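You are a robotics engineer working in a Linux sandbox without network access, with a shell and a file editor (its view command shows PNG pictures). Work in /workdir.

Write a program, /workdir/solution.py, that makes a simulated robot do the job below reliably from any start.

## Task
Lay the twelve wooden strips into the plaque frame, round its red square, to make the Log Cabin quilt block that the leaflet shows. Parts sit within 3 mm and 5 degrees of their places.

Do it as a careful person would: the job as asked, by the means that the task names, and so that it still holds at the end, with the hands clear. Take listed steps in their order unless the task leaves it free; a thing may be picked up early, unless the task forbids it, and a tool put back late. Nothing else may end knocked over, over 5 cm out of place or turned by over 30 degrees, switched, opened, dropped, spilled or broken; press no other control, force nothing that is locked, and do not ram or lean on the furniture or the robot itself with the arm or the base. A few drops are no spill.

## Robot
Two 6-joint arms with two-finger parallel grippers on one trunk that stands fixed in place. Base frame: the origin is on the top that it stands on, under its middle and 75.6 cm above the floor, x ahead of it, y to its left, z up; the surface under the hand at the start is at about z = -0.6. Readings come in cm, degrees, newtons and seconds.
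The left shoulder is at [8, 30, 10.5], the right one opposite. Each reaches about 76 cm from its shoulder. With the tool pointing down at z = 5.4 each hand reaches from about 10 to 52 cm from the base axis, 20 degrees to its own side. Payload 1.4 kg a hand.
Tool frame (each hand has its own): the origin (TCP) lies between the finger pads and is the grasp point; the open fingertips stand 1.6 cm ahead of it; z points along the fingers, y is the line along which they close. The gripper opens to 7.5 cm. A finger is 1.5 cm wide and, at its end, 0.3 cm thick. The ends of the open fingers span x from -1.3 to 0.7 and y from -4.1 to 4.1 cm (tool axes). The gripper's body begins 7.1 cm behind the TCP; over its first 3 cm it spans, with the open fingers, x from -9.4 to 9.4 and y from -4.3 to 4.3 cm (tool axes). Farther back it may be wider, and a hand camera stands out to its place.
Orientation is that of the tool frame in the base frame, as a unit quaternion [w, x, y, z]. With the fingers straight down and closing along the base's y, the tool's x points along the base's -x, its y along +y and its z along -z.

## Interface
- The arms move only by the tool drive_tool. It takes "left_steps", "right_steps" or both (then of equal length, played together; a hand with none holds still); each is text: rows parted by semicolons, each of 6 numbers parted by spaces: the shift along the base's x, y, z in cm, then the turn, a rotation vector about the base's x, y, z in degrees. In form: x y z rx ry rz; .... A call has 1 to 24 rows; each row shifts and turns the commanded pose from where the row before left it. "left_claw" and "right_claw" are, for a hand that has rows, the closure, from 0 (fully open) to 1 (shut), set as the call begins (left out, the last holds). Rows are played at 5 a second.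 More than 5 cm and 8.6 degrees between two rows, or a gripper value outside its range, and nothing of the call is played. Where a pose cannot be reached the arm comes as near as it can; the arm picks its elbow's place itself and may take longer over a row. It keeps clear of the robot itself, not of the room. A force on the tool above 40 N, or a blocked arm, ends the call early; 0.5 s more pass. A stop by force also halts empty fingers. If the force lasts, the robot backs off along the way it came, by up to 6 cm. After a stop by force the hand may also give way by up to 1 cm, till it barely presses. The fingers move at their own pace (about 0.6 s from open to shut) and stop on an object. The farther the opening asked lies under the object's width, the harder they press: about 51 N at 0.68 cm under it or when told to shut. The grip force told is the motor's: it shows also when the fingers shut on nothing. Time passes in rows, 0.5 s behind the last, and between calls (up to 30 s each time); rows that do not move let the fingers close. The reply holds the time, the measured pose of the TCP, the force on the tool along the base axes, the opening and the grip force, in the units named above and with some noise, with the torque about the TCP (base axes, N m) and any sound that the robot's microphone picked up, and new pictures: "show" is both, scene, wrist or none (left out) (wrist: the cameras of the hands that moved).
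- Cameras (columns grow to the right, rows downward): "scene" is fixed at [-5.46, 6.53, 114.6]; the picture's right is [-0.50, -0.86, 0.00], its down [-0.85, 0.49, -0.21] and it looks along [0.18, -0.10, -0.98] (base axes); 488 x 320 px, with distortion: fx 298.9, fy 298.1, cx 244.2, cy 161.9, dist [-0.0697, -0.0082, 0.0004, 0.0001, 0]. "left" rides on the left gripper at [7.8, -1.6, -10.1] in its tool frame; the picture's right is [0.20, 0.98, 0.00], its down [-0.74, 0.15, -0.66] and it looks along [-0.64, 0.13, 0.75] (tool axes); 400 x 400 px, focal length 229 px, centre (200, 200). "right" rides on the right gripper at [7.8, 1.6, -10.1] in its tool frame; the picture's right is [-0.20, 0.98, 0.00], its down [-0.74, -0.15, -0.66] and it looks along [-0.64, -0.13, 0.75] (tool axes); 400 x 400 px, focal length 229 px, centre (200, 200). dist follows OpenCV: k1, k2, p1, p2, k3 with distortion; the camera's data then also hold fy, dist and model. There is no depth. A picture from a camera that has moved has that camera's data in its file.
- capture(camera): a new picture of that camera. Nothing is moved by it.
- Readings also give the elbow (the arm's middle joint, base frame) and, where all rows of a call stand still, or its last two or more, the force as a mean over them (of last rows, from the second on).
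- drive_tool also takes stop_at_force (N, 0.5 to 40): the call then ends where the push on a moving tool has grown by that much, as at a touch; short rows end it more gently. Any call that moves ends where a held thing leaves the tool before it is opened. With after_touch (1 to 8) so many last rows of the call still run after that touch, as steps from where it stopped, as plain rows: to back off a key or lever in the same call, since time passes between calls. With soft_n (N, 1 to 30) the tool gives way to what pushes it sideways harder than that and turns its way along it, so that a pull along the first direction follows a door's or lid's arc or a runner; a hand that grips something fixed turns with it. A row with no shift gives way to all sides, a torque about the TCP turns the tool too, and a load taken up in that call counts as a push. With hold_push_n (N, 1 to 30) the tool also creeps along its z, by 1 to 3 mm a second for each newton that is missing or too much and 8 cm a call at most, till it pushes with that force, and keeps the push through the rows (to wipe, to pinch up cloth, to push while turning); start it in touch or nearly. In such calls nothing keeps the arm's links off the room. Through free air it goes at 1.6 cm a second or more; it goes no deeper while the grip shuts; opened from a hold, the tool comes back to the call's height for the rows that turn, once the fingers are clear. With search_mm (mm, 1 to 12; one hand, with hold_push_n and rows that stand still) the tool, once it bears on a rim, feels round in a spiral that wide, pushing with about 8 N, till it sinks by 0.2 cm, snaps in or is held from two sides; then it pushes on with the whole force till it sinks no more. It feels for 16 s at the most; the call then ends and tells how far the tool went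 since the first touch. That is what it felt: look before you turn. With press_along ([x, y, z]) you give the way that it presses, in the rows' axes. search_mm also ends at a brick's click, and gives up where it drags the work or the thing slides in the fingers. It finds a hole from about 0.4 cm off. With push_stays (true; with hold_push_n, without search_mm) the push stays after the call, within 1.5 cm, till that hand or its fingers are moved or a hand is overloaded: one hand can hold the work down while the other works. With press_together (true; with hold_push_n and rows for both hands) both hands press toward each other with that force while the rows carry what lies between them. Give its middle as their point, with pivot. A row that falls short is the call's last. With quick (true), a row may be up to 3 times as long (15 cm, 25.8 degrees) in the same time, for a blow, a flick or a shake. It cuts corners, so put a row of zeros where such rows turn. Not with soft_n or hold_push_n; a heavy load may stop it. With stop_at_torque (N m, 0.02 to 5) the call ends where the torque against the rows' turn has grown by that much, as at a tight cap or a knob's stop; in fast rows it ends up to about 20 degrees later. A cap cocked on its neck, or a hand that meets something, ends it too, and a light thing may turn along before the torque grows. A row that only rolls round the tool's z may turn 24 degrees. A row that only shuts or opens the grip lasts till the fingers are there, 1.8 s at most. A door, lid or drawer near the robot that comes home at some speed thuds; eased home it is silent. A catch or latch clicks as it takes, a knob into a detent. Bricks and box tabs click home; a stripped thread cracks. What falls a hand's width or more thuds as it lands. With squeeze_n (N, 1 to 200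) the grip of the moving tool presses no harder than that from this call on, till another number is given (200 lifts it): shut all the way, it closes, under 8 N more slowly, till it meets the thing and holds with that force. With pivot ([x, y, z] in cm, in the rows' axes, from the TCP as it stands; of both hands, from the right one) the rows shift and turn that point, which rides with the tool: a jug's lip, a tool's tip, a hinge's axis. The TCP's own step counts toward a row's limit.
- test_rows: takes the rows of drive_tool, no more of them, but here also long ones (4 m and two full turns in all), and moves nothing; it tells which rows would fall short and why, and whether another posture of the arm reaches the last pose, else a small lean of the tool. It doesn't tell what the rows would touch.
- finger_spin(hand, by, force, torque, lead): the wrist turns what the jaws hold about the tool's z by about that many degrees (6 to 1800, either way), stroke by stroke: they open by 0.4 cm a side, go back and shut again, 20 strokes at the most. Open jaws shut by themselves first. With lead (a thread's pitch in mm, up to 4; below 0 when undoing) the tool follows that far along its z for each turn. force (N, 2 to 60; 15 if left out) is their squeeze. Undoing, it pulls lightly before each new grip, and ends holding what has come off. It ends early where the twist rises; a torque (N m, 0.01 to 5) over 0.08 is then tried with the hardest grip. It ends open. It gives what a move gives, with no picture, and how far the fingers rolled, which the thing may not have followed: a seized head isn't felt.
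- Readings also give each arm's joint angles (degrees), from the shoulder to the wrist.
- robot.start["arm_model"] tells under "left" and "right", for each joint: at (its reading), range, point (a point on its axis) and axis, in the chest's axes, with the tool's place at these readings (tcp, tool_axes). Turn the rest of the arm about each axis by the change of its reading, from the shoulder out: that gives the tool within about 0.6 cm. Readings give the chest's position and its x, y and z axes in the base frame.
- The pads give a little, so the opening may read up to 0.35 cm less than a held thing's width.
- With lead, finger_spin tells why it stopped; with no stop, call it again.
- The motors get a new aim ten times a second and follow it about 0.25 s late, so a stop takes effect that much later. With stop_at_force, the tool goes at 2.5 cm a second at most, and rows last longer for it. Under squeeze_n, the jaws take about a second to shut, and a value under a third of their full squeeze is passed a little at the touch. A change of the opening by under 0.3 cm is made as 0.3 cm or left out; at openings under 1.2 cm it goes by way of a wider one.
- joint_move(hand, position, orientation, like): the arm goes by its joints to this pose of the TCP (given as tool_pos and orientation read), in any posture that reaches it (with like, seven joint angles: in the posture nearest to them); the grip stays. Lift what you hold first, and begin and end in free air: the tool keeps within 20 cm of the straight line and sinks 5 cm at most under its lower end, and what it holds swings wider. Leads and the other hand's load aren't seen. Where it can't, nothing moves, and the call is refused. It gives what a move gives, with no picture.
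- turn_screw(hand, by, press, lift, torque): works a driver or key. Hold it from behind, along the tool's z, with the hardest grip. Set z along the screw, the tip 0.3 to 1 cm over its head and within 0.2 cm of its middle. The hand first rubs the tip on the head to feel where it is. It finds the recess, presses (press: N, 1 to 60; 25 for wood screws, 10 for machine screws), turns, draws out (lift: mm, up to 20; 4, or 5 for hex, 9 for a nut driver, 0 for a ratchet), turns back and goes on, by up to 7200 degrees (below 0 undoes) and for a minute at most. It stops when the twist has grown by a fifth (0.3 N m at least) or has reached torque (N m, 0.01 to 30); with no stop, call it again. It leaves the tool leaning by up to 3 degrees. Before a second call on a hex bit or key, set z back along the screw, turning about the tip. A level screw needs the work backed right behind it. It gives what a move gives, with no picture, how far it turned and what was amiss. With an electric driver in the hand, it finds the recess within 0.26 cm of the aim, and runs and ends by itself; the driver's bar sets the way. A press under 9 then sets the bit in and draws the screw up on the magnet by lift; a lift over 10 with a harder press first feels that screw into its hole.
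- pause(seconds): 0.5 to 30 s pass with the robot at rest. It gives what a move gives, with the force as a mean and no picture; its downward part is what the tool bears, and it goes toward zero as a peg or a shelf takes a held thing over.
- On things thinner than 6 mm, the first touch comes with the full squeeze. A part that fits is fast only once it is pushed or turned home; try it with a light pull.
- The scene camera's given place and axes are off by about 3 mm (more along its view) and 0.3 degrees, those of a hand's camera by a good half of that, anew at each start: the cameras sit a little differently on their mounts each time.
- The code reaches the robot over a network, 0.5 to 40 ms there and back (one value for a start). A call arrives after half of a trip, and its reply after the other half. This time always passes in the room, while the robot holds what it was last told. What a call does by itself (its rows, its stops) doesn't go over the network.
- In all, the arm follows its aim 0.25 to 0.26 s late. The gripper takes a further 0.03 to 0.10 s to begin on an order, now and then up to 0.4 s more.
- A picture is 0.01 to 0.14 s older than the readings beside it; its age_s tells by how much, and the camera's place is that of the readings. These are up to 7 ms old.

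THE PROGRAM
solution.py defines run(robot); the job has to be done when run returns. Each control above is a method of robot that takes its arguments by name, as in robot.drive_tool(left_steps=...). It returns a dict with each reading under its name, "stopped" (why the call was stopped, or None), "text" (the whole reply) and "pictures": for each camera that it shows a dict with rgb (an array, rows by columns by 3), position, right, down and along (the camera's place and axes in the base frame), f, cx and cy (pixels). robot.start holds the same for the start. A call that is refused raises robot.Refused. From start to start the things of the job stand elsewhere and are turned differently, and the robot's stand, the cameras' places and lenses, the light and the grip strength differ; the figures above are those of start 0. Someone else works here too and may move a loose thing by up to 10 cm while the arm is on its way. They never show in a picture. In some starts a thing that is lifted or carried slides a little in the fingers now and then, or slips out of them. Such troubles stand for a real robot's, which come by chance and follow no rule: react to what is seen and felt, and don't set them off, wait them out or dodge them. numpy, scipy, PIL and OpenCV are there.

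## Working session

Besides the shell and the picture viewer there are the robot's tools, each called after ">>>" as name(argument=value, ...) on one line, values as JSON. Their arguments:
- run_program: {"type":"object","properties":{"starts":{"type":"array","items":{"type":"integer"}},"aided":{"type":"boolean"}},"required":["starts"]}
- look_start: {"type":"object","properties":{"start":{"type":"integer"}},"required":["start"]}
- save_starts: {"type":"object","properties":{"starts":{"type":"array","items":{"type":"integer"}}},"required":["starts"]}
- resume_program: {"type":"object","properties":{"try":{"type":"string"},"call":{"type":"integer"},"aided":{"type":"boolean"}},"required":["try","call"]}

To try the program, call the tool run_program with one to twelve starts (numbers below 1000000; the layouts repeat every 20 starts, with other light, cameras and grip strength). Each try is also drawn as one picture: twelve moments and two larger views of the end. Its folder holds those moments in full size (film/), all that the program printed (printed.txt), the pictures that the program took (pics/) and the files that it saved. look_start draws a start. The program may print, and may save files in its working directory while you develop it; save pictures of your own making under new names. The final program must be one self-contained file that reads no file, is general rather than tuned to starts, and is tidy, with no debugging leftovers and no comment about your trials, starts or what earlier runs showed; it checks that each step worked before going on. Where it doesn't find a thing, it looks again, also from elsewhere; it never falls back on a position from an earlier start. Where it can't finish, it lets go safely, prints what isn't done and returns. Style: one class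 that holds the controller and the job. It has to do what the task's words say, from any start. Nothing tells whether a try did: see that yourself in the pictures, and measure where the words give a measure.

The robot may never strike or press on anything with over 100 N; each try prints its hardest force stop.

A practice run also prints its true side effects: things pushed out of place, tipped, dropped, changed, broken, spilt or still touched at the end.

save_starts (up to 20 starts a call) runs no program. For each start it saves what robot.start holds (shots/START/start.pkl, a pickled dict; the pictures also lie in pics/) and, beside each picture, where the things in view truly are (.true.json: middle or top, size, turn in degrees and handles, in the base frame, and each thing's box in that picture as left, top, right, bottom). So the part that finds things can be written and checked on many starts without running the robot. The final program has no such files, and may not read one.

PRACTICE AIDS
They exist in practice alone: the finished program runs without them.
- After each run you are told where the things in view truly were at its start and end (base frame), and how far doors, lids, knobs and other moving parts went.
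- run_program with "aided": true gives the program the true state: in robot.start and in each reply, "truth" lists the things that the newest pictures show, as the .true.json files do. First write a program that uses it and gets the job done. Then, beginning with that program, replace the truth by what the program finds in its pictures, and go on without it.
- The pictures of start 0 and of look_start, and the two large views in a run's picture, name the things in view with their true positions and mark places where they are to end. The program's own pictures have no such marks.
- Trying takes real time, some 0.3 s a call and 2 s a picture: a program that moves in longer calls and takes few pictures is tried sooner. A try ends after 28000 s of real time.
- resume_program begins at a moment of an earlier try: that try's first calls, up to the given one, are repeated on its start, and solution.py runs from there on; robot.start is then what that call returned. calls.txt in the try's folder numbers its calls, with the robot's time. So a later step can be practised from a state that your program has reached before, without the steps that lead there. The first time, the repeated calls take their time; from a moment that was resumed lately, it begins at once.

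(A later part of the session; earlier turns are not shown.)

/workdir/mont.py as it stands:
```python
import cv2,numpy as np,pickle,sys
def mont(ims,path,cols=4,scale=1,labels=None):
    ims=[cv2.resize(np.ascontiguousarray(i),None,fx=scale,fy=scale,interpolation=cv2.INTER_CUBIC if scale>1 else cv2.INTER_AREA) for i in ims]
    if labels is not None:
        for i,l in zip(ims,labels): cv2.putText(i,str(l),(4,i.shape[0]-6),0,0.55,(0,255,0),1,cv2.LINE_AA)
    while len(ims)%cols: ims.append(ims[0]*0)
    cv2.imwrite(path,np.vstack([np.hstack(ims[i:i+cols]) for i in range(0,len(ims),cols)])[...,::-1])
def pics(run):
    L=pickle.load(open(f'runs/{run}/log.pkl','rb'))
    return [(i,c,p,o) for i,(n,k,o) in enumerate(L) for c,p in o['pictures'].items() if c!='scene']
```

View /workdir/v/a.png

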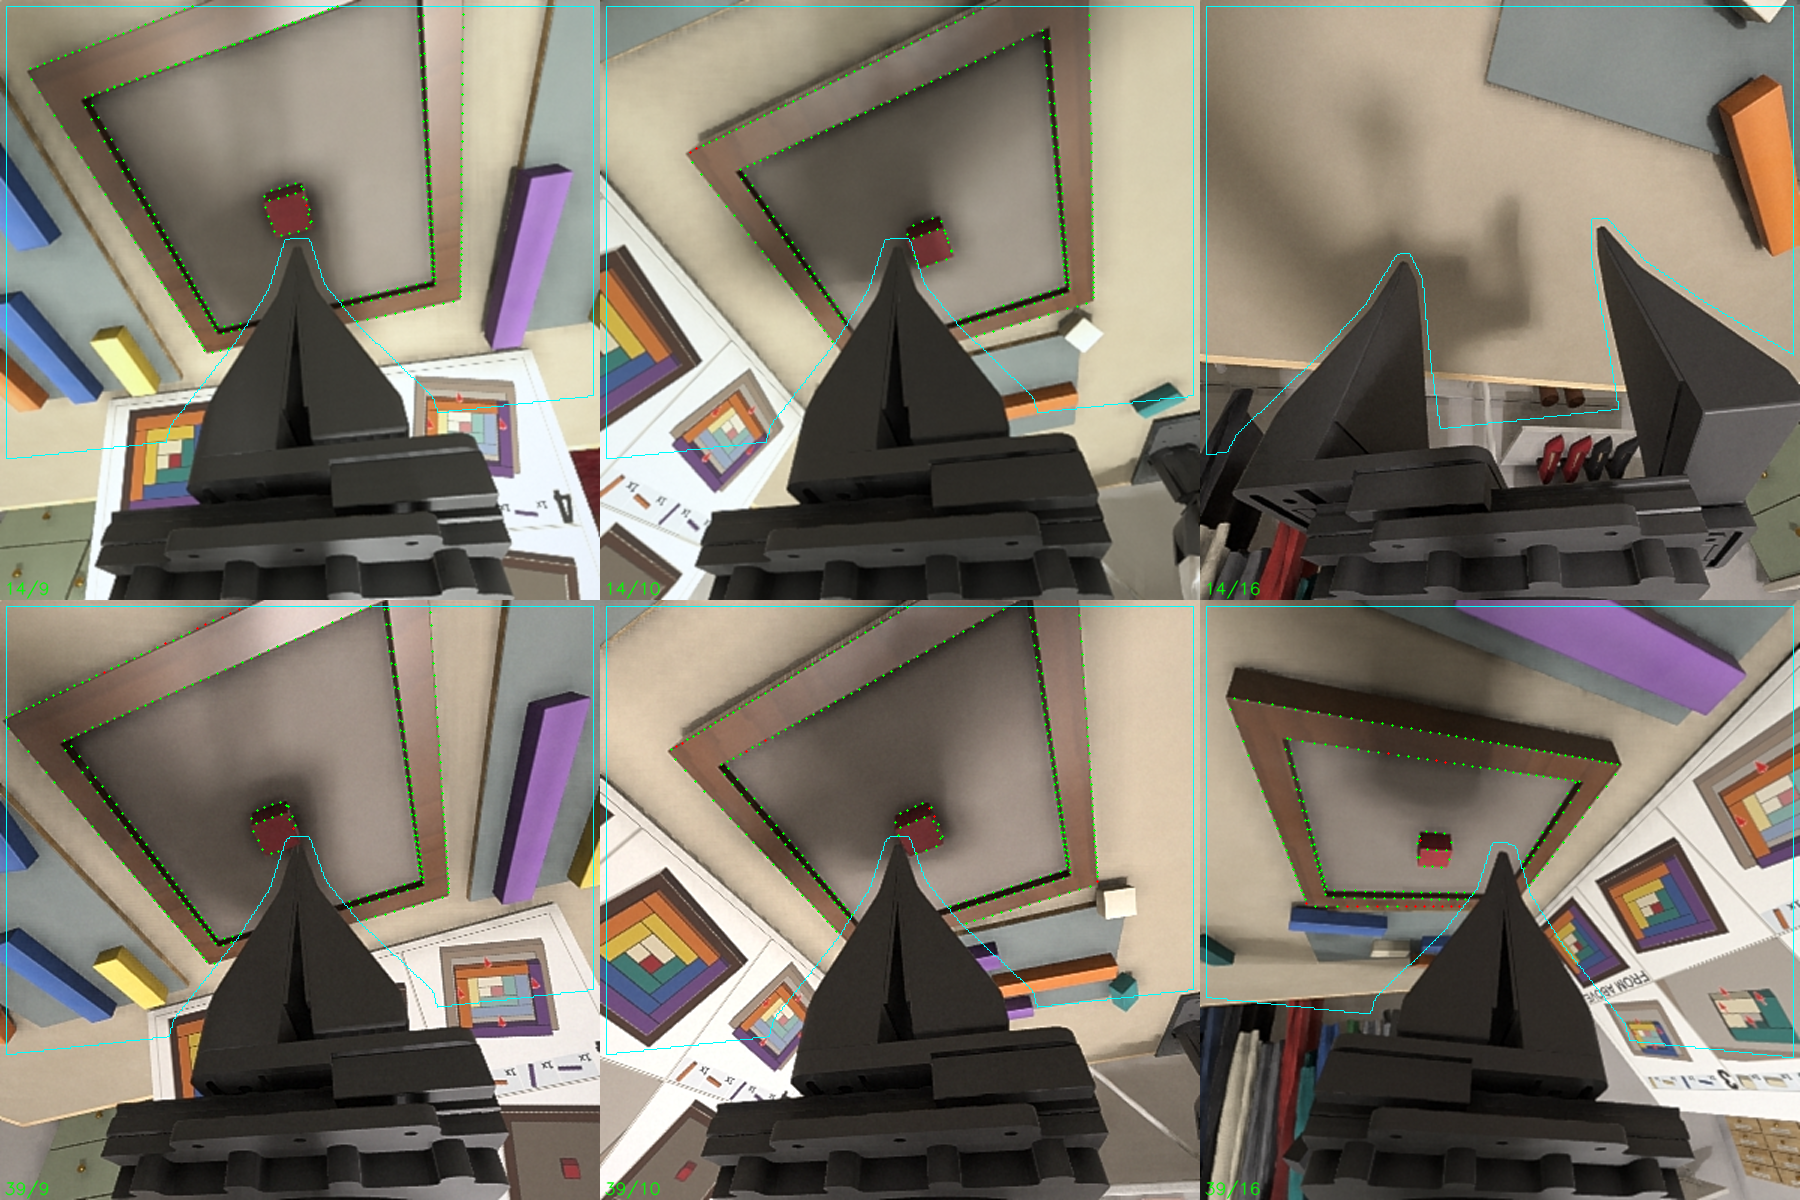

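```bash
cd /workdir && ls && ls src runs && wc -l src/*.py && cat mk.py harness.py
```

```text
base.py
cal1.pkl
cal1.py
cal2.py
cal3.py
cals.pkl
dev.py
harness.py
mk.py
mont.py
pics
runs
shots
solution.py
src
start0
t1.py
tab.py
tools.py
v
runs:
002_start1
003_start1
004_start14
004_start19
004_start2
004_start5
005_start0
005_start10
005_start14
005_start15
005_start17
005_start22
005_start26
005_start29
005_start36
005_start39
005_start5
005_start8

src:
00_head.py
05_init.py
10_arm.py
20_see.py
30_frame.py
90_job.py
  127 src/00_head.py
   13 src/05_init.py
  129 src/10_arm.py
  150 src/20_see.py
  107 src/30_frame.py
   13 src/90_job.py
  539 total
import glob,sys,re
s=''.join(open(f).read() for f in sorted(glob.glob('/workdir/src/*.py')))
open('/workdir/dev.py','w').write(s+open('/workdir/harness.py').read())
if len(sys.argv)>1: s+=open('/workdir/harness.py').read()
else: s=''.join(l for l in s.splitlines(True) if not re.match(r'\s*trace\(',l))
open('/workdir/solution.py','w').write(s)


import pickle as _pk, time as _tm, copy as _cp
class _Proxy:
    def __init__(s, r):
        s._r=r; s.start=r.start; s.Refused=r.Refused; s.log=[]; s.job=None; s.npic=0; s.ncall=0; s.truth={}; s._add('start',{},r.start)
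    def _add(s,n,k,o):
        o=dict(o); o['pictures']={c:{a:b for a,b in p.items() if a!='rgb'} for c,p in o.get('pictures',{}).items()}
        if n!='start': s.npic+=len(o['pictures']); s.ncall+=1
        for t in o.get('truth',[]): s.truth[t['name']]=t
        st=None
        if s.job is not None and n=='capture':
            st=_cp.deepcopy({a:b for a,b in vars(s.job).items() if a not in('robot','reading','views','ground','mosaic')})
        s.log.append((n,k,o,st))
    def __getattr__(s,n):
        f=getattr(s._r,n)
        def g(**k):
            o=f(**k); s._add(n,k,o)
            if n=='drive_tool':
                odd={a:b for a,b in o.items() if not(a.startswith(('left_','right_','chest','time','text','pictures','truth')) or 'allow' in a or b is None)}
                if odd: trace('  !!',odd)
            return o
        return g
_TR=[]; _P=[None]
def trace(*a):
    p=_P[0]
    f=lambda x: np.array2string(x,precision=2,suppress_small=True,max_line_width=300) if isinstance(x,np.ndarray) else ('%.2f'%x if isinstance(x,float) else str(x))
    line=' '.join(f(x) for x in a)
    if p is None: print(line); return
    _TR.append(f'[c{p.ncall} p{p.npic-1}] '+line)
def truth(name):
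    t=_P[0] and (_P[0].truth.get(name) or _P[0].truth.get(name+' strip'))
    return f"<{t['centre']} y{t['yaw']} t{t['tilt']}>" if t else ''
def run(robot):
    p=_P[0]=_Proxy(robot); t0=_tm.time(); c0=_tm.process_time()
    try:
        p.job=LogCabin(p); p.job.work()
    finally:
        trace('real',_tm.time()-t0,'cpu',_tm.process_time()-c0)
        _pk.dump(p.log,open('log.pkl','wb')); open('trace.txt','w').write('\n'.join(_TR)+'\n')
```

```bash
cd /workdir && cat src/00_head.py src/05_init.py src/10_arm.py
```

```text
"""Lays twelve strips round the red square of a plaque frame (Log Cabin block).

Units are cm and degrees; poses are 4 x 4 matrices in the base frame. A strip's
own x runs along it, y across it and z through its thickness.
"""
from itertools import product
from types import SimpleNamespace

import cv2
import numpy as np
from numpy.linalg import inv, norm
from scipy.ndimage import maximum_filter1d
from scipy.spatial.transform import Rotation

HANDS = ("right", "left")

# The kit.
PITCH, WIDTH, THICK = 2.45, 2.4, 1.7
FRAME_OUTER, FRAME_INNER = 10.4, 8.625
FLOOR, RIM, TOP = 1.6, 2.4, 3.3
BOARD = 0.8
TABLE = -0.6
BEVEL = 0.03

# The leaflet's block in laying order: name, length in cells, middle in cells
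# (x away from the reader, y to the left) and the side that faces the rim.
BLOCK = [
    ("short cream", 1, (0, -1), (0, -1)),
    ("long cream", 2, (-1, -0.5), (-1, 0)),
    ("short teal", 2, (-0.5, 1), (0, 1)),
    ("long teal", 3, (1, 0), (1, 0)),
    ("short yellow", 3, (0, -2), (0, -1)),
    ("long yellow", 4, (-2, -0.5), (-1, 0)),
    ("short blue", 4, (-0.5, 2), (0, 1)),
    ("long blue", 5, (2, 0), (1, 0)),
    ("short orange", 5, (0, -3), (0, -1)),
    ("long orange", 6, (-3, -0.5), (-1, 0)),
    ("short purple", 6, (-0.5, 3), (0, 1)),
    ("long purple", 7, (3, 0), (1, 0)),
]

# The gripper. A finger's outline is given as tool x, distance behind its pad, tool z.
FULL_GAP, TIP = 7.5, 1.6
FINGER = np.array([(-2.76, 0.05, -0.99), (-0.58, 0.0, 1.51), (0.69, 0.025, 1.574),
                   (0.6, 0.244, 1.656), (0.612, 0.741, -1.204), (0.614, 1.609, -3.279)])
FINGER_ROOT = np.array([(0.6, 2.9, -5.6), (0.6, 2.9, -7.0), (-7.0, 0.0, -7.0), (-7.0, 0.0, -5.0)])
PALM = np.array([(0.0, -12.0, -5.7), (0.0, 12.0, -5.7), (-3.0, 12.0, -10.0), (-3.0, -12.0, -10.0)])
PLAY = [0.12, 0.12, 0.15, 0.2, 0.2, 0.3]

# Hue, its tolerance, least and most saturation.
COLOURS = {"red": (355, 12, 0.3, 2)}

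DOWN = np.diag([-1.0, 1.0, -1.0, 1.0])
CORNERS = np.array(list(product((-1.0, 1.0), repeat=3)))


def shift(x=0.0, y=0.0, z=0.0):
    pose = np.eye(4)
    pose[:3, 3] = x, y, z
    return pose


def turn(axis, degrees):
    i, j = {"x": (1, 2), "y": (2, 0), "z": (0, 1)}[axis]
    cos, sin = np.cos(np.radians(degrees)), np.sin(np.radians(degrees))
    pose = np.eye(4)
    pose[i, i], pose[i, j], pose[j, i], pose[j, j] = cos, -sin, sin, cos
    return pose


def stepped(pose, step):
    """The pose after a shift and a turn about its origin, both in base axes."""
    out = pose.copy()
    out[:3, 3] += step[:3]
    out[:3, :3] = cv2.Rodrigues(np.radians(step[3:]))[0] @ pose[:3, :3]
    return out


def step_between(start, end):
    spin = Rotation.from_matrix(end[:3, :3] @ start[:3, :3].T).as_rotvec(degrees=True)
    return np.r_[end[:3, 3] - start[:3, 3], spin]


def apply(pose, points):
    return np.asarray(points) @ pose[:3, :3].T + pose[:3, 3]


def wrap(degrees, period=360):
    return (degrees + period / 2) % period - period / 2


def heading(vector):
    return np.degrees(np.arctan2(vector[1], vector[0]))


def slopes(function, at):
    """The Jacobian of a function."""
    value = function(at)
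    return np.array([(function(at + 0.01 * unit) - value) / 0.01 for unit in np.eye(len(at))]).T


def spread(deviations, pose=np.eye(4)):
    """The covariance of a step whose six deviations are given in a pose's axes."""
    axes = np.kron(np.eye(2), pose[:3, :3])
    return axes @ np.diag(np.square(deviations)) @ axes.T


def box_edges(half):
    corners = CORNERS * (np.asarray(half) - BEVEL)
    return np.array([corners[[i, i + bit]] for bit in (4, 2, 1) for i in range(8) if not i & bit])


def square_edges(half, height):
    corners = np.array([(1, 1, 1), (-1, 1, 1), (-1, -1, 1), (1, -1, 1)]) * (half, half, height)
    return np.stack([corners, np.roll(corners, 1, axis=0)], axis=1)


def sample(image, pixels):
    grid = pixels.astype(np.float32).reshape(len(pixels), -1, 2)
    values = cv2.remap(image, grid, None, cv2.INTER_LINEAR, borderMode=cv2.BORDER_REPLICATE)
    return values.reshape(pixels.shape[:-1] + image.shape[2:])


def ramp(value, zero, one):
    return np.clip((value - zero) / (one - zero), 0, 1)


class LogCabin:
    def __init__(self, robot):
        self.robot = robot
        self.reading = robot.start
        self.arms = {hand: self.make_arm(hand) for hand in HANDS}
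        self.draws = np.random.default_rng(0).normal(size=(600, 6)) * np.linspace(0, 1.3, 600)[:, None]
        # The frame's x, y, z and heading, then each arm's joint offsets and base shift.
        self.belief = np.zeros(22)
        self.belief[2] = TABLE
        self.doubt = self.first_doubt()
        self.frame = None
        self.strips = [None] * len(BLOCK)

    # ---------------------------------------------------------------- arms

    def make_arm(self, hand):
        """Link geometry of an arm, with the links as complex numbers in its plane."""
        model = self.reading["arm_model"][hand]
        used = [i for i, axis in enumerate(model["axis"]) if norm(axis) > 0.5]
        at, axes = np.array(model["at"])[used], np.array(model["axis"])[used]
        chest = np.array(self.reading["chest position"])
        points = np.array(model["point"])[used] + chest
        ahead = np.cross(axes[1], (0, 0, 1))
        wrist = points[4] + axes[4] * ((points[5] - points[4]) @ axes[4])
        flat = np.array([(p - points[0]) @ ahead + 1j * p[2] for p in (*points[1:4], wrist)])
        camera = self.camera_pose(self.reading["pictures"][hand])
        return SimpleNamespace(
            used=used, limits=np.array(model["range"])[used], base=points[0, :2],
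            signs=np.sign([axes[0, 2], axes[4] @ ahead, axes[5, 2]]), shoulder=flat[0],
            links=np.diff(flat) * np.exp(1j * np.radians(np.cumsum(at[1:4]))),
            wrist=np.array(model["tool_axes"]) @ (wrist - model["tcp"] - chest),
            mount=inv(self.read_pose(hand)) @ camera, mount_error=np.zeros(3), holding=None)

    def forward(self, hand, joints):
        arm = self.arms[hand]
        swing, lean, roll = arm.signs * (joints[0], joints[4] - 90, joints[5])
        pitches = np.cumsum(joints[1:4])
        wrist = arm.shoulder + arm.links @ np.exp(-1j * np.radians(pitches))
        return (shift(*arm.base) @ turn("z", swing) @ shift(wrist.real, 0, wrist.imag)
                @ turn("y", pitches[2] - 180) @ turn("x", lean) @ turn("z", roll)
                @ DOWN @ shift(*-arm.wrist))

    def inverse(self, hand, pose):
        """Joint angles for a tool pose; beyond reach the arm comes out straight."""
        arm = self.arms[hand]
        wrist = apply(pose, arm.wrist) - (*arm.base, 0)
        swing = heading(wrist)
        rest = turn("z", -swing) @ pose @ DOWN
        pitch = heading((rest[2, 2], rest[0, 2])) + 180
        lean = -np.degrees(np.arcsin(np.clip(rest[1, 2], -1, 1)))
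        roll = heading((rest[1, 1], rest[1, 0]))
        span = (norm(wrist[:2]) + 1j * wrist[2] - arm.shoulder
                - arm.links[2] * np.exp(-1j * np.radians(pitch)))
        upper, fore = abs(arm.links[:2])
        cos = (upper ** 2 + abs(span) ** 2 - fore ** 2) / (2 * upper * abs(span))
        elbow = upper * np.exp(1j * (np.angle(span) + np.arccos(np.clip(cos, -1, 1))))
        first, second = np.angle(arm.links[:2] / (elbow, span - elbow), deg=True)
        second = first + wrap(second - first - 90) + 90
        swing, lean, roll = arm.signs * (swing, lean, roll)
        return np.array([swing, first, second - first, wrap(pitch - second), lean + 90, roll])

    def errors(self, hand, belief=None):
        """An arm's estimated joint offsets and the shift of its base."""
        own = (self.belief if belief is None else belief)[4 + 9 * HANDS.index(hand):]
        return own[:6], shift(*own[6:9])

    def to_true(self, hand, pose, belief=None):
        offsets, moved = self.errors(hand, belief)
        return moved @ self.forward(hand, self.inverse(hand, pose) + offsets)

    def joints_for(self, hand, pose):
        """The joint readings at which the tool truly has this pose."""
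        offsets, moved = self.errors(hand)
        return self.inverse(hand, inv(moved) @ pose) - offsets

    def reaches(self, hand, pose, margin=4.0):
        read = self.joints_for(hand, pose)
        both = np.array([read, read + self.errors(hand)[0]])
        low, high = self.arms[hand].limits.T
        return bool((both > low + margin).all() and (both < high - margin).all()
                    and both[:, 2].min() > 24 + margin)

    def read_pose(self, hand):
        pose = shift(*self.reading[hand + "_tool_pos"])
        pose[:3, :3] = Rotation.from_quat(np.roll(self.reading[hand + "_orientation"], -1)).as_matrix()
        return pose

    def tool(self, hand):
        return self.to_true(hand, self.read_pose(hand))

    def gap(self, hand):
        return self.reading[hand + "_finger_gap"]

    def rows_through(self, hand, poses, pace=None):
        """Rows from where the tool is through true poses, at pace cm a row."""
        rows, last = [], self.read_pose(hand)
        for pose in poses:
            aim = self.forward(hand, self.joints_for(hand, pose))
            step = step_between(last, aim)
            count = int(max(norm(step[:3]) / pace, norm(step[3:]) / 8)) + 1 if pace else 1
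            rows += [step / count] * count
            last = aim
        return rows

    @staticmethod
    def text_of(rows):
        return "; ".join(" ".join(f"{value:.3f}" for value in row) for row in rows)

    def play(self, hand, rows, gap=None, **options):
        """Plays rows, with the fingers set to gap; tells whether all of them ran."""
        if gap is not None:
            options[hand + "_claw"] = float(np.clip(1 - gap / FULL_GAP, 0, 1))
        for first in range(0, len(rows), 24):
            options[hand + "_steps"] = self.text_of(rows[first:first + 24])
            self.reading = self.robot.drive_tool(**options)
            if self.reading["stopped"] or "out of reach" in self.reading["text"]:
                return False
        return True

    def move(self, hand, poses, pace=3.0, **options):
        return self.play(hand, self.rows_through(hand, poses, pace) + [np.zeros(6)], **options)

    def set_gap(self, hand, gap, **options):
        return self.play(hand, [np.zeros(6)] * 3, gap, **options)

    def arc(self, hand, start, end):
        """Poses along which the joints turn evenly and the height changes evenly."""
        first, last = self.inverse(hand, start), self.inverse(hand, end)
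        count = int(abs(last - first).max() / 12) + 1
        poses = []
        for part in np.arange(1, count + 1) / count:
            pose = self.forward(hand, first + part * (last - first))
            pose[2, 3] = start[2, 3] + part * (end[2, 3] - start[2, 3])
            poses.append(pose)
        return poses

    def outlook(self, hand, bearing, distance, roll=0.0):
        """A high pose, at a bearing and distance from the arm's base, to look from."""
        tilt = max(0.0, 2.0 * (distance - 33))
        return (shift(*self.arms[hand].base) @ turn("z", bearing) @ shift(distance, 0, 12)
                @ turn("y", -tilt) @ turn("z", roll) @ DOWN)
```

```bash
cd /workdir && cat src/20_see.py src/30_frame.py src/90_job.py tools.py t1.py
```

```text
    # ------------------------------------------------------------ pictures

    @staticmethod
    def camera_pose(picture):
        pose = shift(*picture["position"])
        axes = np.array([picture["right"], picture["down"], picture["along"]]).T
        pose[:3, :3] = Rotation.from_matrix(axes).as_matrix()
        return pose

    def look(self, hand):
        picture = self.robot.capture(camera=hand)["pictures"][hand]
        rgb = np.asarray(picture["rgb"], np.float32)
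        view = SimpleNamespace(
            hand=hand, rgb=rgb, focal=picture["f"], gap=self.gap(hand), tints={},
            centre=np.array([picture["cx"], picture["cy"]]) - 0.5,
            read=self.camera_pose(picture) @ inv(self.arms[hand].mount),
            grain=float(np.median(norm(rgb[:160, 2:] - rgb[:160, :-2], axis=2))))
        self.place_view(view)
        return view

    def place_view(self, view):
        """Sets a view's true camera pose and masks the gripper out of it."""
        arm = self.arms[view.hand]
        view.tool = self.to_true(view.hand, view.read)
        view.camera = view.tool @ shift(*arm.mount_error) @ arm.mount
        hidden = np.zeros(view.rgb.shape[:2], np.uint8)
        for outline in (*self.fingers(np.vstack([FINGER, FINGER_ROOT]), view.gap), PALM):
            cv2.fillPoly(hidden, [self.project(view, apply(view.tool, outline)).round().astype(np.int32)], 1)
        hidden[[0, -1]] = hidden[:, [0, -1]] = 1
        view.hidden = cv2.dilate(hidden, np.ones((7, 7), np.uint8))

    @staticmethod
    def fingers(outline, gap):
        return [(outline + (0, gap / 2, 0)) * (1, side, 1) for side in (-1, 1)]

    @staticmethod
    def project(view, points):
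        local = (points - view.camera[:3, 3]) @ view.camera[:3, :3]
        return local[..., :2] / np.maximum(local[..., 2:], 0.5) * view.focal + view.centre

    @staticmethod
    def on_level(view, pixels, height):
        """The points at a height that pixels show."""
        rays = np.insert((pixels - view.centre) / view.focal, 2, 1.0, axis=-1) @ view.camera[:3, :3].T
        return view.camera[:3, 3] + rays * (height - view.camera[2, 3]) / np.minimum(rays[..., 2:], -0.05)

    def in_sight(self, view, points, boxes=()):
        seen = sample(view.hidden, self.project(view, points)) == 0
        for pose, half in boxes:
            local = apply(inv(pose), np.vstack([points, view.camera[:3, 3]]))
            local, rays = local[:-1], local[-1] - local[:-1] + 1e-9
            inner = np.asarray(half) - BEVEL - 0.01
            cuts = np.array([(-inner - local) / rays, (inner - local) / rays])
            seen &= np.maximum(cuts.min(axis=0).max(axis=1), 0) >= cuts.max(axis=0).min(axis=1)
        return seen

    def edge_points(self, view, pose, model, boxes):
        """Points on a model's visible edges, their normals in the picture and how a step moves them."""
        ends = apply(pose, model.edges)
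        lengths = norm(np.diff(self.project(view, ends), axis=1)[:, 0], axis=1)
        counts = np.clip(lengths / model.spacing, 1, 60).astype(int)
        edge = np.repeat(np.arange(len(ends)), counts)
        parts = np.concatenate([(np.arange(count) + 0.7) / (count + 0.4) for count in counts])
        runs = (ends[:, 1] - ends[:, 0])[edge]
        points = ends[edge, 0] + parts[:, None] * runs
        seen = self.in_sight(view, points, [(pose @ place, half) for place, half in model.boxes] + list(boxes))
        points, runs, edge = points[seen], runs[seen], edge[seen]
        pixels = self.project(view, points)
        moves = np.stack([self.project(view, points + 0.01 * unit) - pixels for unit in np.eye(3)], axis=2) / 0.01
        tangents = np.einsum("nij,nj->ni", moves, runs)
        tangents /= norm(tangents, axis=1, keepdims=True) + 1e-9
        normals = tangents[:, ::-1] * (-1, 1)
        normals *= np.sign(np.sum(normals * (pixels - self.project(view, pose[:3, 3])), axis=1, keepdims=True))
        slide = np.einsum("nij,ni->nj", moves, normals)
        slope = np.hstack([slide, np.radians(np.cross(points - pose[:3, 3], slide))])
        return SimpleNamespace(pixels=pixels, normals=normals, tangents=tangents, slope=slope, edge=edge)

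    def edge_peaks(self, view, pose, model, marks, reach):
        """For each edge point, the offsets and strengths of the picture's edges along its normal."""
        offsets = np.arange(-reach - 2, reach + 2.1, 0.5)
        line = marks.pixels[:, None] + marks.normals[:, None] * offsets[:, None]
        profile = sum(sample(view.rgb, line + aside * marks.tangents[:, None]) for aside in (-1.5, -0.5, 0.5, 1.5)) / 4
        rise = norm(profile[:, 3:] - profile[:, :-3], axis=2) + 1e-3
        before, peak, after = rise[:, :-2], rise[:, 1:-1], rise[:, 2:]
        strength = (ramp(peak, 1 + 0.7 * view.grain, 7 + 2 * view.grain) * (peak > before) * (peak >= after)
                    * (peak / maximum_filter1d(peak, 11, axis=1)))
        offsets = offsets[1:-4] + 0.75 + np.clip(0.25 * (before - after) / (before - 2 * peak + after - 1e-6), -0.3, 0.3)
        if model.colour:
            tint = sample(self.tint(view, model.colour), line)
            tint = np.pad(tint, ((0, 0), (2, 2)), "edge")
            inside, outside = tint[:, :-9], tint[:, 9:]
            corners = self.project(view, apply(pose, model.edges.reshape(-1, 3)))
            outline = (marks.normals @ corners.T).max(axis=1) < np.sum(marks.normals * marks.pixels, axis=1) + 2
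            strength *= np.where(outline[:, None], (0.2 + 0.8 * inside) * (1 - model.contrast * outside),
                                 0.2 + 0.8 * np.minimum(inside, outside))
        best = np.argsort(-strength, axis=1)[:, :2 + int(reach) // 6]
        return np.take_along_axis(offsets, best, axis=1), np.take_along_axis(strength, best, axis=1)

    def align(self, view, model, guess, doubt, boxes=(), start=None):
        """Fits a model's edges to a picture, from a guessed pose with a covariance."""
        pose, search, weight = guess if start is None else start, doubt, inv(doubt)
        for limit in (40, 7, 3):
            marks = self.edge_points(view, pose, model, boxes)
            slope = marks.slope
            if len(slope) < 10:
                return None
            width = 2.2 * np.sqrt(np.percentile(np.sum(slope @ search * slope, axis=1), 90))
            search = search * min(1, limit / width) ** 2
            reach = int(np.clip(width, 3, limit))
            offsets, strength = self.edge_peaks(view, pose, model, marks, reach)
            made = step_between(guess, pose)

            def match(steps, blur):
                misses = offsets - (steps @ slope.T)[..., None]
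                likeness = strength * np.exp(-0.5 * np.square(misses / blur, dtype=np.float32))
                best = likeness.argmax(axis=2)[..., None]
                likeness = np.take_along_axis(likeness, best, axis=2)[..., 0]
                cost = 0.5 * np.sum((steps + made) @ weight * (steps + made), axis=1)
                return likeness, np.take_along_axis(misses, best, axis=2)[..., 0], likeness.sum(axis=1) - cost

            steps = self.draws[::1 if reach > 7 else 10] @ np.linalg.cholesky(search).T
            steps = steps[np.argsort(-match(steps, max(1, reach / 8))[2])[:4 + reach // 2]]
            for blur in np.geomspace(max(1.2, reach / 7), 0.8, 10):
                likeness, misses, scores = match(steps, blur)
                pull = (likeness * misses) @ slope / blur ** 2 - (steps + made) @ weight
                firmness = (slope.T * likeness[:, None]) @ slope / blur ** 2
                steps = steps + np.linalg.solve(firmness + weight, pull[..., None])[..., 0]
            best = scores.argmax()
            pose = stepped(pose, steps[best])
        return SimpleNamespace(pose=pose, firmness=firmness[best], doubt=inv(firmness[best] + weight),
                               score=scores[best], share=likeness[best].mean(), count=len(slope),
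                               likeness=likeness[best], marks=marks)

    @staticmethod
    def tint(view, colour):
        """How much each pixel has a colour, from 0 to 1."""
        if colour not in view.tints:
            hue, saturation, _ = cv2.split(cv2.cvtColor(cv2.GaussianBlur(view.rgb, (0, 0), 0.8) + 4, cv2.COLOR_RGB2HSV))
            middle, width, low, high = COLOURS[colour]
            view.tints[colour] = (ramp(abs(wrap(hue - middle)), width + 3, width - 3) * ramp(saturation, low - 0.04, low + 0.04)
                                  * ramp(saturation, high + 0.04, high - 0.04))
        return view.tints[colour]

    def blobs(self, view, mask, least=25):
        """The outlines of a mask's patches, largest first."""
        mask = cv2.morphologyEx((mask & (view.hidden == 0)).astype(np.uint8), cv2.MORPH_OPEN, np.ones((3, 3), np.uint8))
        outlines = cv2.findContours(mask, cv2.RETR_EXTERNAL, cv2.CHAIN_APPROX_NONE)[0]
        return [outline[:, 0] for outline in sorted(outlines, key=cv2.contourArea, reverse=True)
                if cv2.contourArea(outline) >= least]

    # ------------------------------------------- calibration and the frame

    def first_doubt(self):
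        """The joints may be degrees off, but so that the fingertips are only millimetres off."""
        doubt = np.diag(np.square([30, 30, 0.4, 45] + 2 * ([3.0] * 6 + [0.25] * 3)))
        weight = inv(doubt)
        for hand, bearing in product(HANDS, (-30, 30)):
            pose = self.outlook(hand, bearing, 30)
            slope = slopes(lambda belief: self.to_true(hand, pose, belief)[:3, 3], self.belief)
            weight += slope.T @ slope / 0.8 ** 2
        return inv(weight)

    def fit_mount(self, view):
        """Measures how the camera sits on its mount, from the outline of the open fingers."""
        edges = np.vstack([np.stack([finger[:-1], finger[1:]], axis=1) for finger in self.fingers(FINGER, view.gap)])
        model = SimpleNamespace(edges=edges, boxes=[], colour=None, spacing=3)
        bare = SimpleNamespace(**{**vars(view), "hidden": 0 * view.hidden})
        fit = self.align(bare, model, view.tool, spread([0.15, 0.15, 0.3, 0.01, 0.01, 0.01], view.camera))
        trace("mount", view.hand, fit and fit.share, fit and (inv(view.tool) @ fit.pose)[:3, 3])
        if fit is None or fit.share < 0.7:
            return False
        self.arms[view.hand].mount_error -= (inv(view.tool) @ fit.pose)[:3, 3]
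        self.place_view(view)
        return True

    @staticmethod
    def frame_model():
        wall = (FRAME_OUTER - FRAME_INNER) / 2
        red = np.array([WIDTH / 2, WIDTH / 2, THICK / 2])
        edges = [square_edges(FRAME_OUTER, RIM), square_edges(FRAME_INNER, RIM), square_edges(FRAME_INNER, FLOOR + BEVEL),
                 box_edges(red) + (0, 0, FLOOR + THICK / 2)]
        boxes = [(turn("z", 90 * side) @ shift(FRAME_INNER + wall, 0, RIM / 2), (wall, FRAME_OUTER, RIM / 2)) for side in range(4)]
        boxes += [(shift(z=FLOOR / 2), (FRAME_OUTER, FRAME_OUTER, FLOOR / 2)), (shift(z=FLOOR + THICK / 2), red)]
        return SimpleNamespace(edges=np.vstack(edges), boxes=boxes, colour=None, spacing=6)

    def believed_frame(self, belief=None):
        belief = self.belief if belief is None else belief
        return shift(*belief[:3]) @ turn("z", belief[3])

    def frame_slope(self, view):
        """How the frame's pose in a view changes with the belief."""
        def seen(belief):
            pose = view.tool @ inv(self.to_true(view.hand, view.read, belief)) @ self.believed_frame(belief)
            return step_between(self.believed_frame(), pose)
        return slopes(seen, self.belief)

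    def see_frame(self, view, search=True):
        """Measures the frame in a view, where it was or wherever its red square shows, and learns from that."""
        model, boxes = self.frame_model(), self.strip_boxes()
        loose = [0, 1, 3]
        self.doubt[loose, loose] += np.square([0.1, 0.1, 0.4])
        fit = None
        if self.frame is not None:
            slope = self.frame_slope(view)
            fit = self.align(view, model, self.believed_frame(), 2 * (slope @ self.doubt @ slope.T + spread(PLAY)), boxes)
        if not self.frame_holds(view, fit):
            fit = self.search_frame(view, model) if search else None
            if fit is None:
                return None
            self.belief[loose] = *fit.pose[:2, 3], heading(fit.pose[:, 0])
            self.doubt[loose, loose] += np.square([10, 10, 30])
        self.learn(view, fit)
        return fit

    def frame_holds(self, view, fit):
        if fit is None or fit.count < 60 or fit.share < 0.6:
            return False
        red = apply(fit.pose, CORNERS * (0.6, 0.6, 0) + (0, 0, TOP))
        red = red[self.in_sight(view, red, self.strip_boxes())]
        return len(red) == 0 or sample(self.tint(view, "red"), self.project(view, red)).mean() > 0.4

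    def search_frame(self, view, model):
        best = None
        for outline in self.blobs(view, self.tint(view, "red") > 0.5, 120)[:4]:
            points = self.on_level(view, outline, self.belief[2] + TOP - 0.6)
            middle = (points.min(axis=0) + points.max(axis=0)) / 2
            if not 1.2 < norm(points - middle, axis=1).max() < 3.5:
                continue
            ray = (middle - view.camera[:3, 3]) / norm(middle - view.camera[:3, 3])
            slope = self.frame_slope(view)[3:5]
            lean = np.sqrt(np.trace(slope @ self.doubt @ slope.T)) * 0.7 + 0.5
            doubt = spread([0.35, 0.35, 0.35, lean, lean, 7])
            doubt[:3, :3] += np.outer(ray, ray) * (0.3 * lean) ** 2
            for angle in range(-36, 45, 18):
                fit = self.align(view, model, shift(*middle[:2], self.belief[2]) @ turn("z", self.belief[3] + angle), doubt)
                if self.frame_holds(view, fit) and fit.count > 150 and (best is None or fit.score > best.score):
                    best = fit
        return best

    def learn(self, view, fit):
        """Kalman update of the belief from the frame's pose in a view."""
        in_tool = inv(view.tool) @ fit.pose
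        noise = inv(fit.firmness + 1e-4 * np.eye(6)) + spread(PLAY)
        before = self.belief
        for _ in range(2):
            slope = self.frame_slope(view)
            gain = self.doubt @ slope.T @ inv(slope @ self.doubt @ slope.T + noise)
            miss = step_between(self.believed_frame(), view.tool @ in_tool)
            self.belief = before + gain @ (miss + slope @ (self.belief - before))
            self.place_view(view)
        self.doubt = self.doubt - gain @ slope @ self.doubt
        self.doubt = (self.doubt + self.doubt.T) / 2
        self.frame = view.tool @ in_tool

    def strip_boxes(self, but=None):
        return []

    def work(self):
        for hand,views in (("right",[(-8,40,0),(-32,40,0),(-55,30,0),(-100,18,0),(-50,18,0),(-15,28,0),(0,17,0),(75,26,0),(35,20,0),(28,28,-28),(15,28,70),(30,38,-20),(-20,28,0)]),
                           ("left",[(-25,36,0),(-42,40,0),(-58,42,0),(-52,44,-30),(-50,28,0),(-80,30,0),(-85,18,0),(-40,18,0),(-10,24,0)])):
            for i,v in enumerate(views):
                T=self.outlook(hand,*v)
                assert self.reaches(hand,T),(hand,v)
                ok=self.move(hand,self.arc(hand,self.tool(hand),T),gap=7.5 if i in(2,4,7) else 0)
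                if not ok: print(hand,v,self.reading["stopped"],[v for k,v in self.reading.items() if 'reach' in k])
                self.robot.capture(camera=hand)


def run(robot):
    LogCabin(robot).work()
import pickle,glob,cv2,numpy as np,os,importlib,sys
from mont import mont
from types import SimpleNamespace
np.set_printoptions(precision=2,suppress=True,linewidth=200)
def load(run):
    d=run if os.path.isdir(run) else glob.glob(f'/workdir/runs/{run}')[0]
    L=pickle.load(open(d+'/log.pkl','rb'))
    files={c:sorted(glob.glob(f'{d}/pics/*_{c}.png'),key=lambda f:int(os.path.basename(f).split('_')[0])) for c in('left','right','scene')}
    for n,k,o,st in L:
        for c,p in o['pictures'].items():
            f=files[c].pop(0); p['file']=f; p['rgb']=cv2.imread(f)[...,::-1].copy()
    return L
def shots(L):
    """(hand, capture reply, last reading, state, truth)"""
    out=[]; last=L[0][2]; T={}
    for n,k,o,st in L:
        for t in o.get('truth',[]): T.setdefault(t['name'],t)
    for n,k,o,st in L:
        if 'left_tool_pos' in o: last=o
        T=dict(T); T.update({t['name']:t for t in o.get('truth',[])})
        if n=='capture': out.append(SimpleNamespace(hand=k['camera'],reply=o,reading=last,state=st,truth=T,pic=o['pictures'][k['camera']],rgb=o['pictures'][k['camera']]['rgb']))
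    return out
def job_for(L):
    import dev
    j=dev.LogCabin(SimpleNamespace(start=L[0][2])); return j
def view_of(j,s,restore=False):
    import copy
    if restore: vars(j).update(copy.deepcopy(s.state))
    j.reading=s.reading; j.robot=SimpleNamespace(capture=lambda camera:s.reply); return j.look(s.hand)
def draw(j,v,fits,scale=2,mask=True):
    im=cv2.resize(v.rgb.clip(0,255).astype(np.uint8),None,fx=scale,fy=scale,interpolation=cv2.INTER_CUBIC)
    if mask:
        cs=cv2.findContours(cv2.resize(1-v.hidden,None,fx=scale,fy=scale,interpolation=0),cv2.RETR_LIST,cv2.CHAIN_APPROX_NONE)[0]; cv2.drawContours(im,cs,-1,(0,255,255),1)
    for f in fits:
        if f is None: continue
        for u,l in zip(f.marks.pixels,f.likeness): cv2.circle(im,tuple(((u+.5)*scale-.5).round().astype(int).tolist()),1,(0,255,0) if l>.5 else (255,0,0),-1)
    return im
SURVEY=[0,22,5,26,8,29,10,14,15,36,17,39]
from tools import *; from dev import *; import time,dev
dev.trace=lambda *a:None
ims=[];lab=[];out={}
for s in SURVEY:
    L=load(f'005_start{s}'); S=shots(L); j=job_for(L); line=''
    for i in (2,4,7,15,17,20):
        j.arms[S[i].hand].mount_error=np.zeros(3); ok=j.fit_mount(view_of(j,S[i])); line+=str(j.arms[S[i].hand].mount_error)
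    print(s,line); line=''; t=time.time()
    for i in (9,8,10,11,6,16,15):
        v=view_of(j,S[i]); f=j.see_frame(v); line+=f' {i}:'+(f'{f.share:.2f}/{f.count}' if f else 'None')
        if s in(14,39) and i in(9,10,16): ims.append(draw(j,v,[f],1.5)); lab.append(f'{s}/{i}')
    T=S[0].truth['plaque frame']; print('  ',line,j.belief[:4]-np.r_[T['centre'][:2],T['foot_top_z'][0],wrap(T['yaw'],90)],'%.1f'%(time.time()-t))
    out[s]=(j.belief,j.doubt,j.frame,j.arms)
ims[2]=draw(j,view_of(j,S[2]),[],1.5)
pickle.dump(out,open('cals.pkl','wb'))
mont(ims,'v/a.png',3,1,lab)
```

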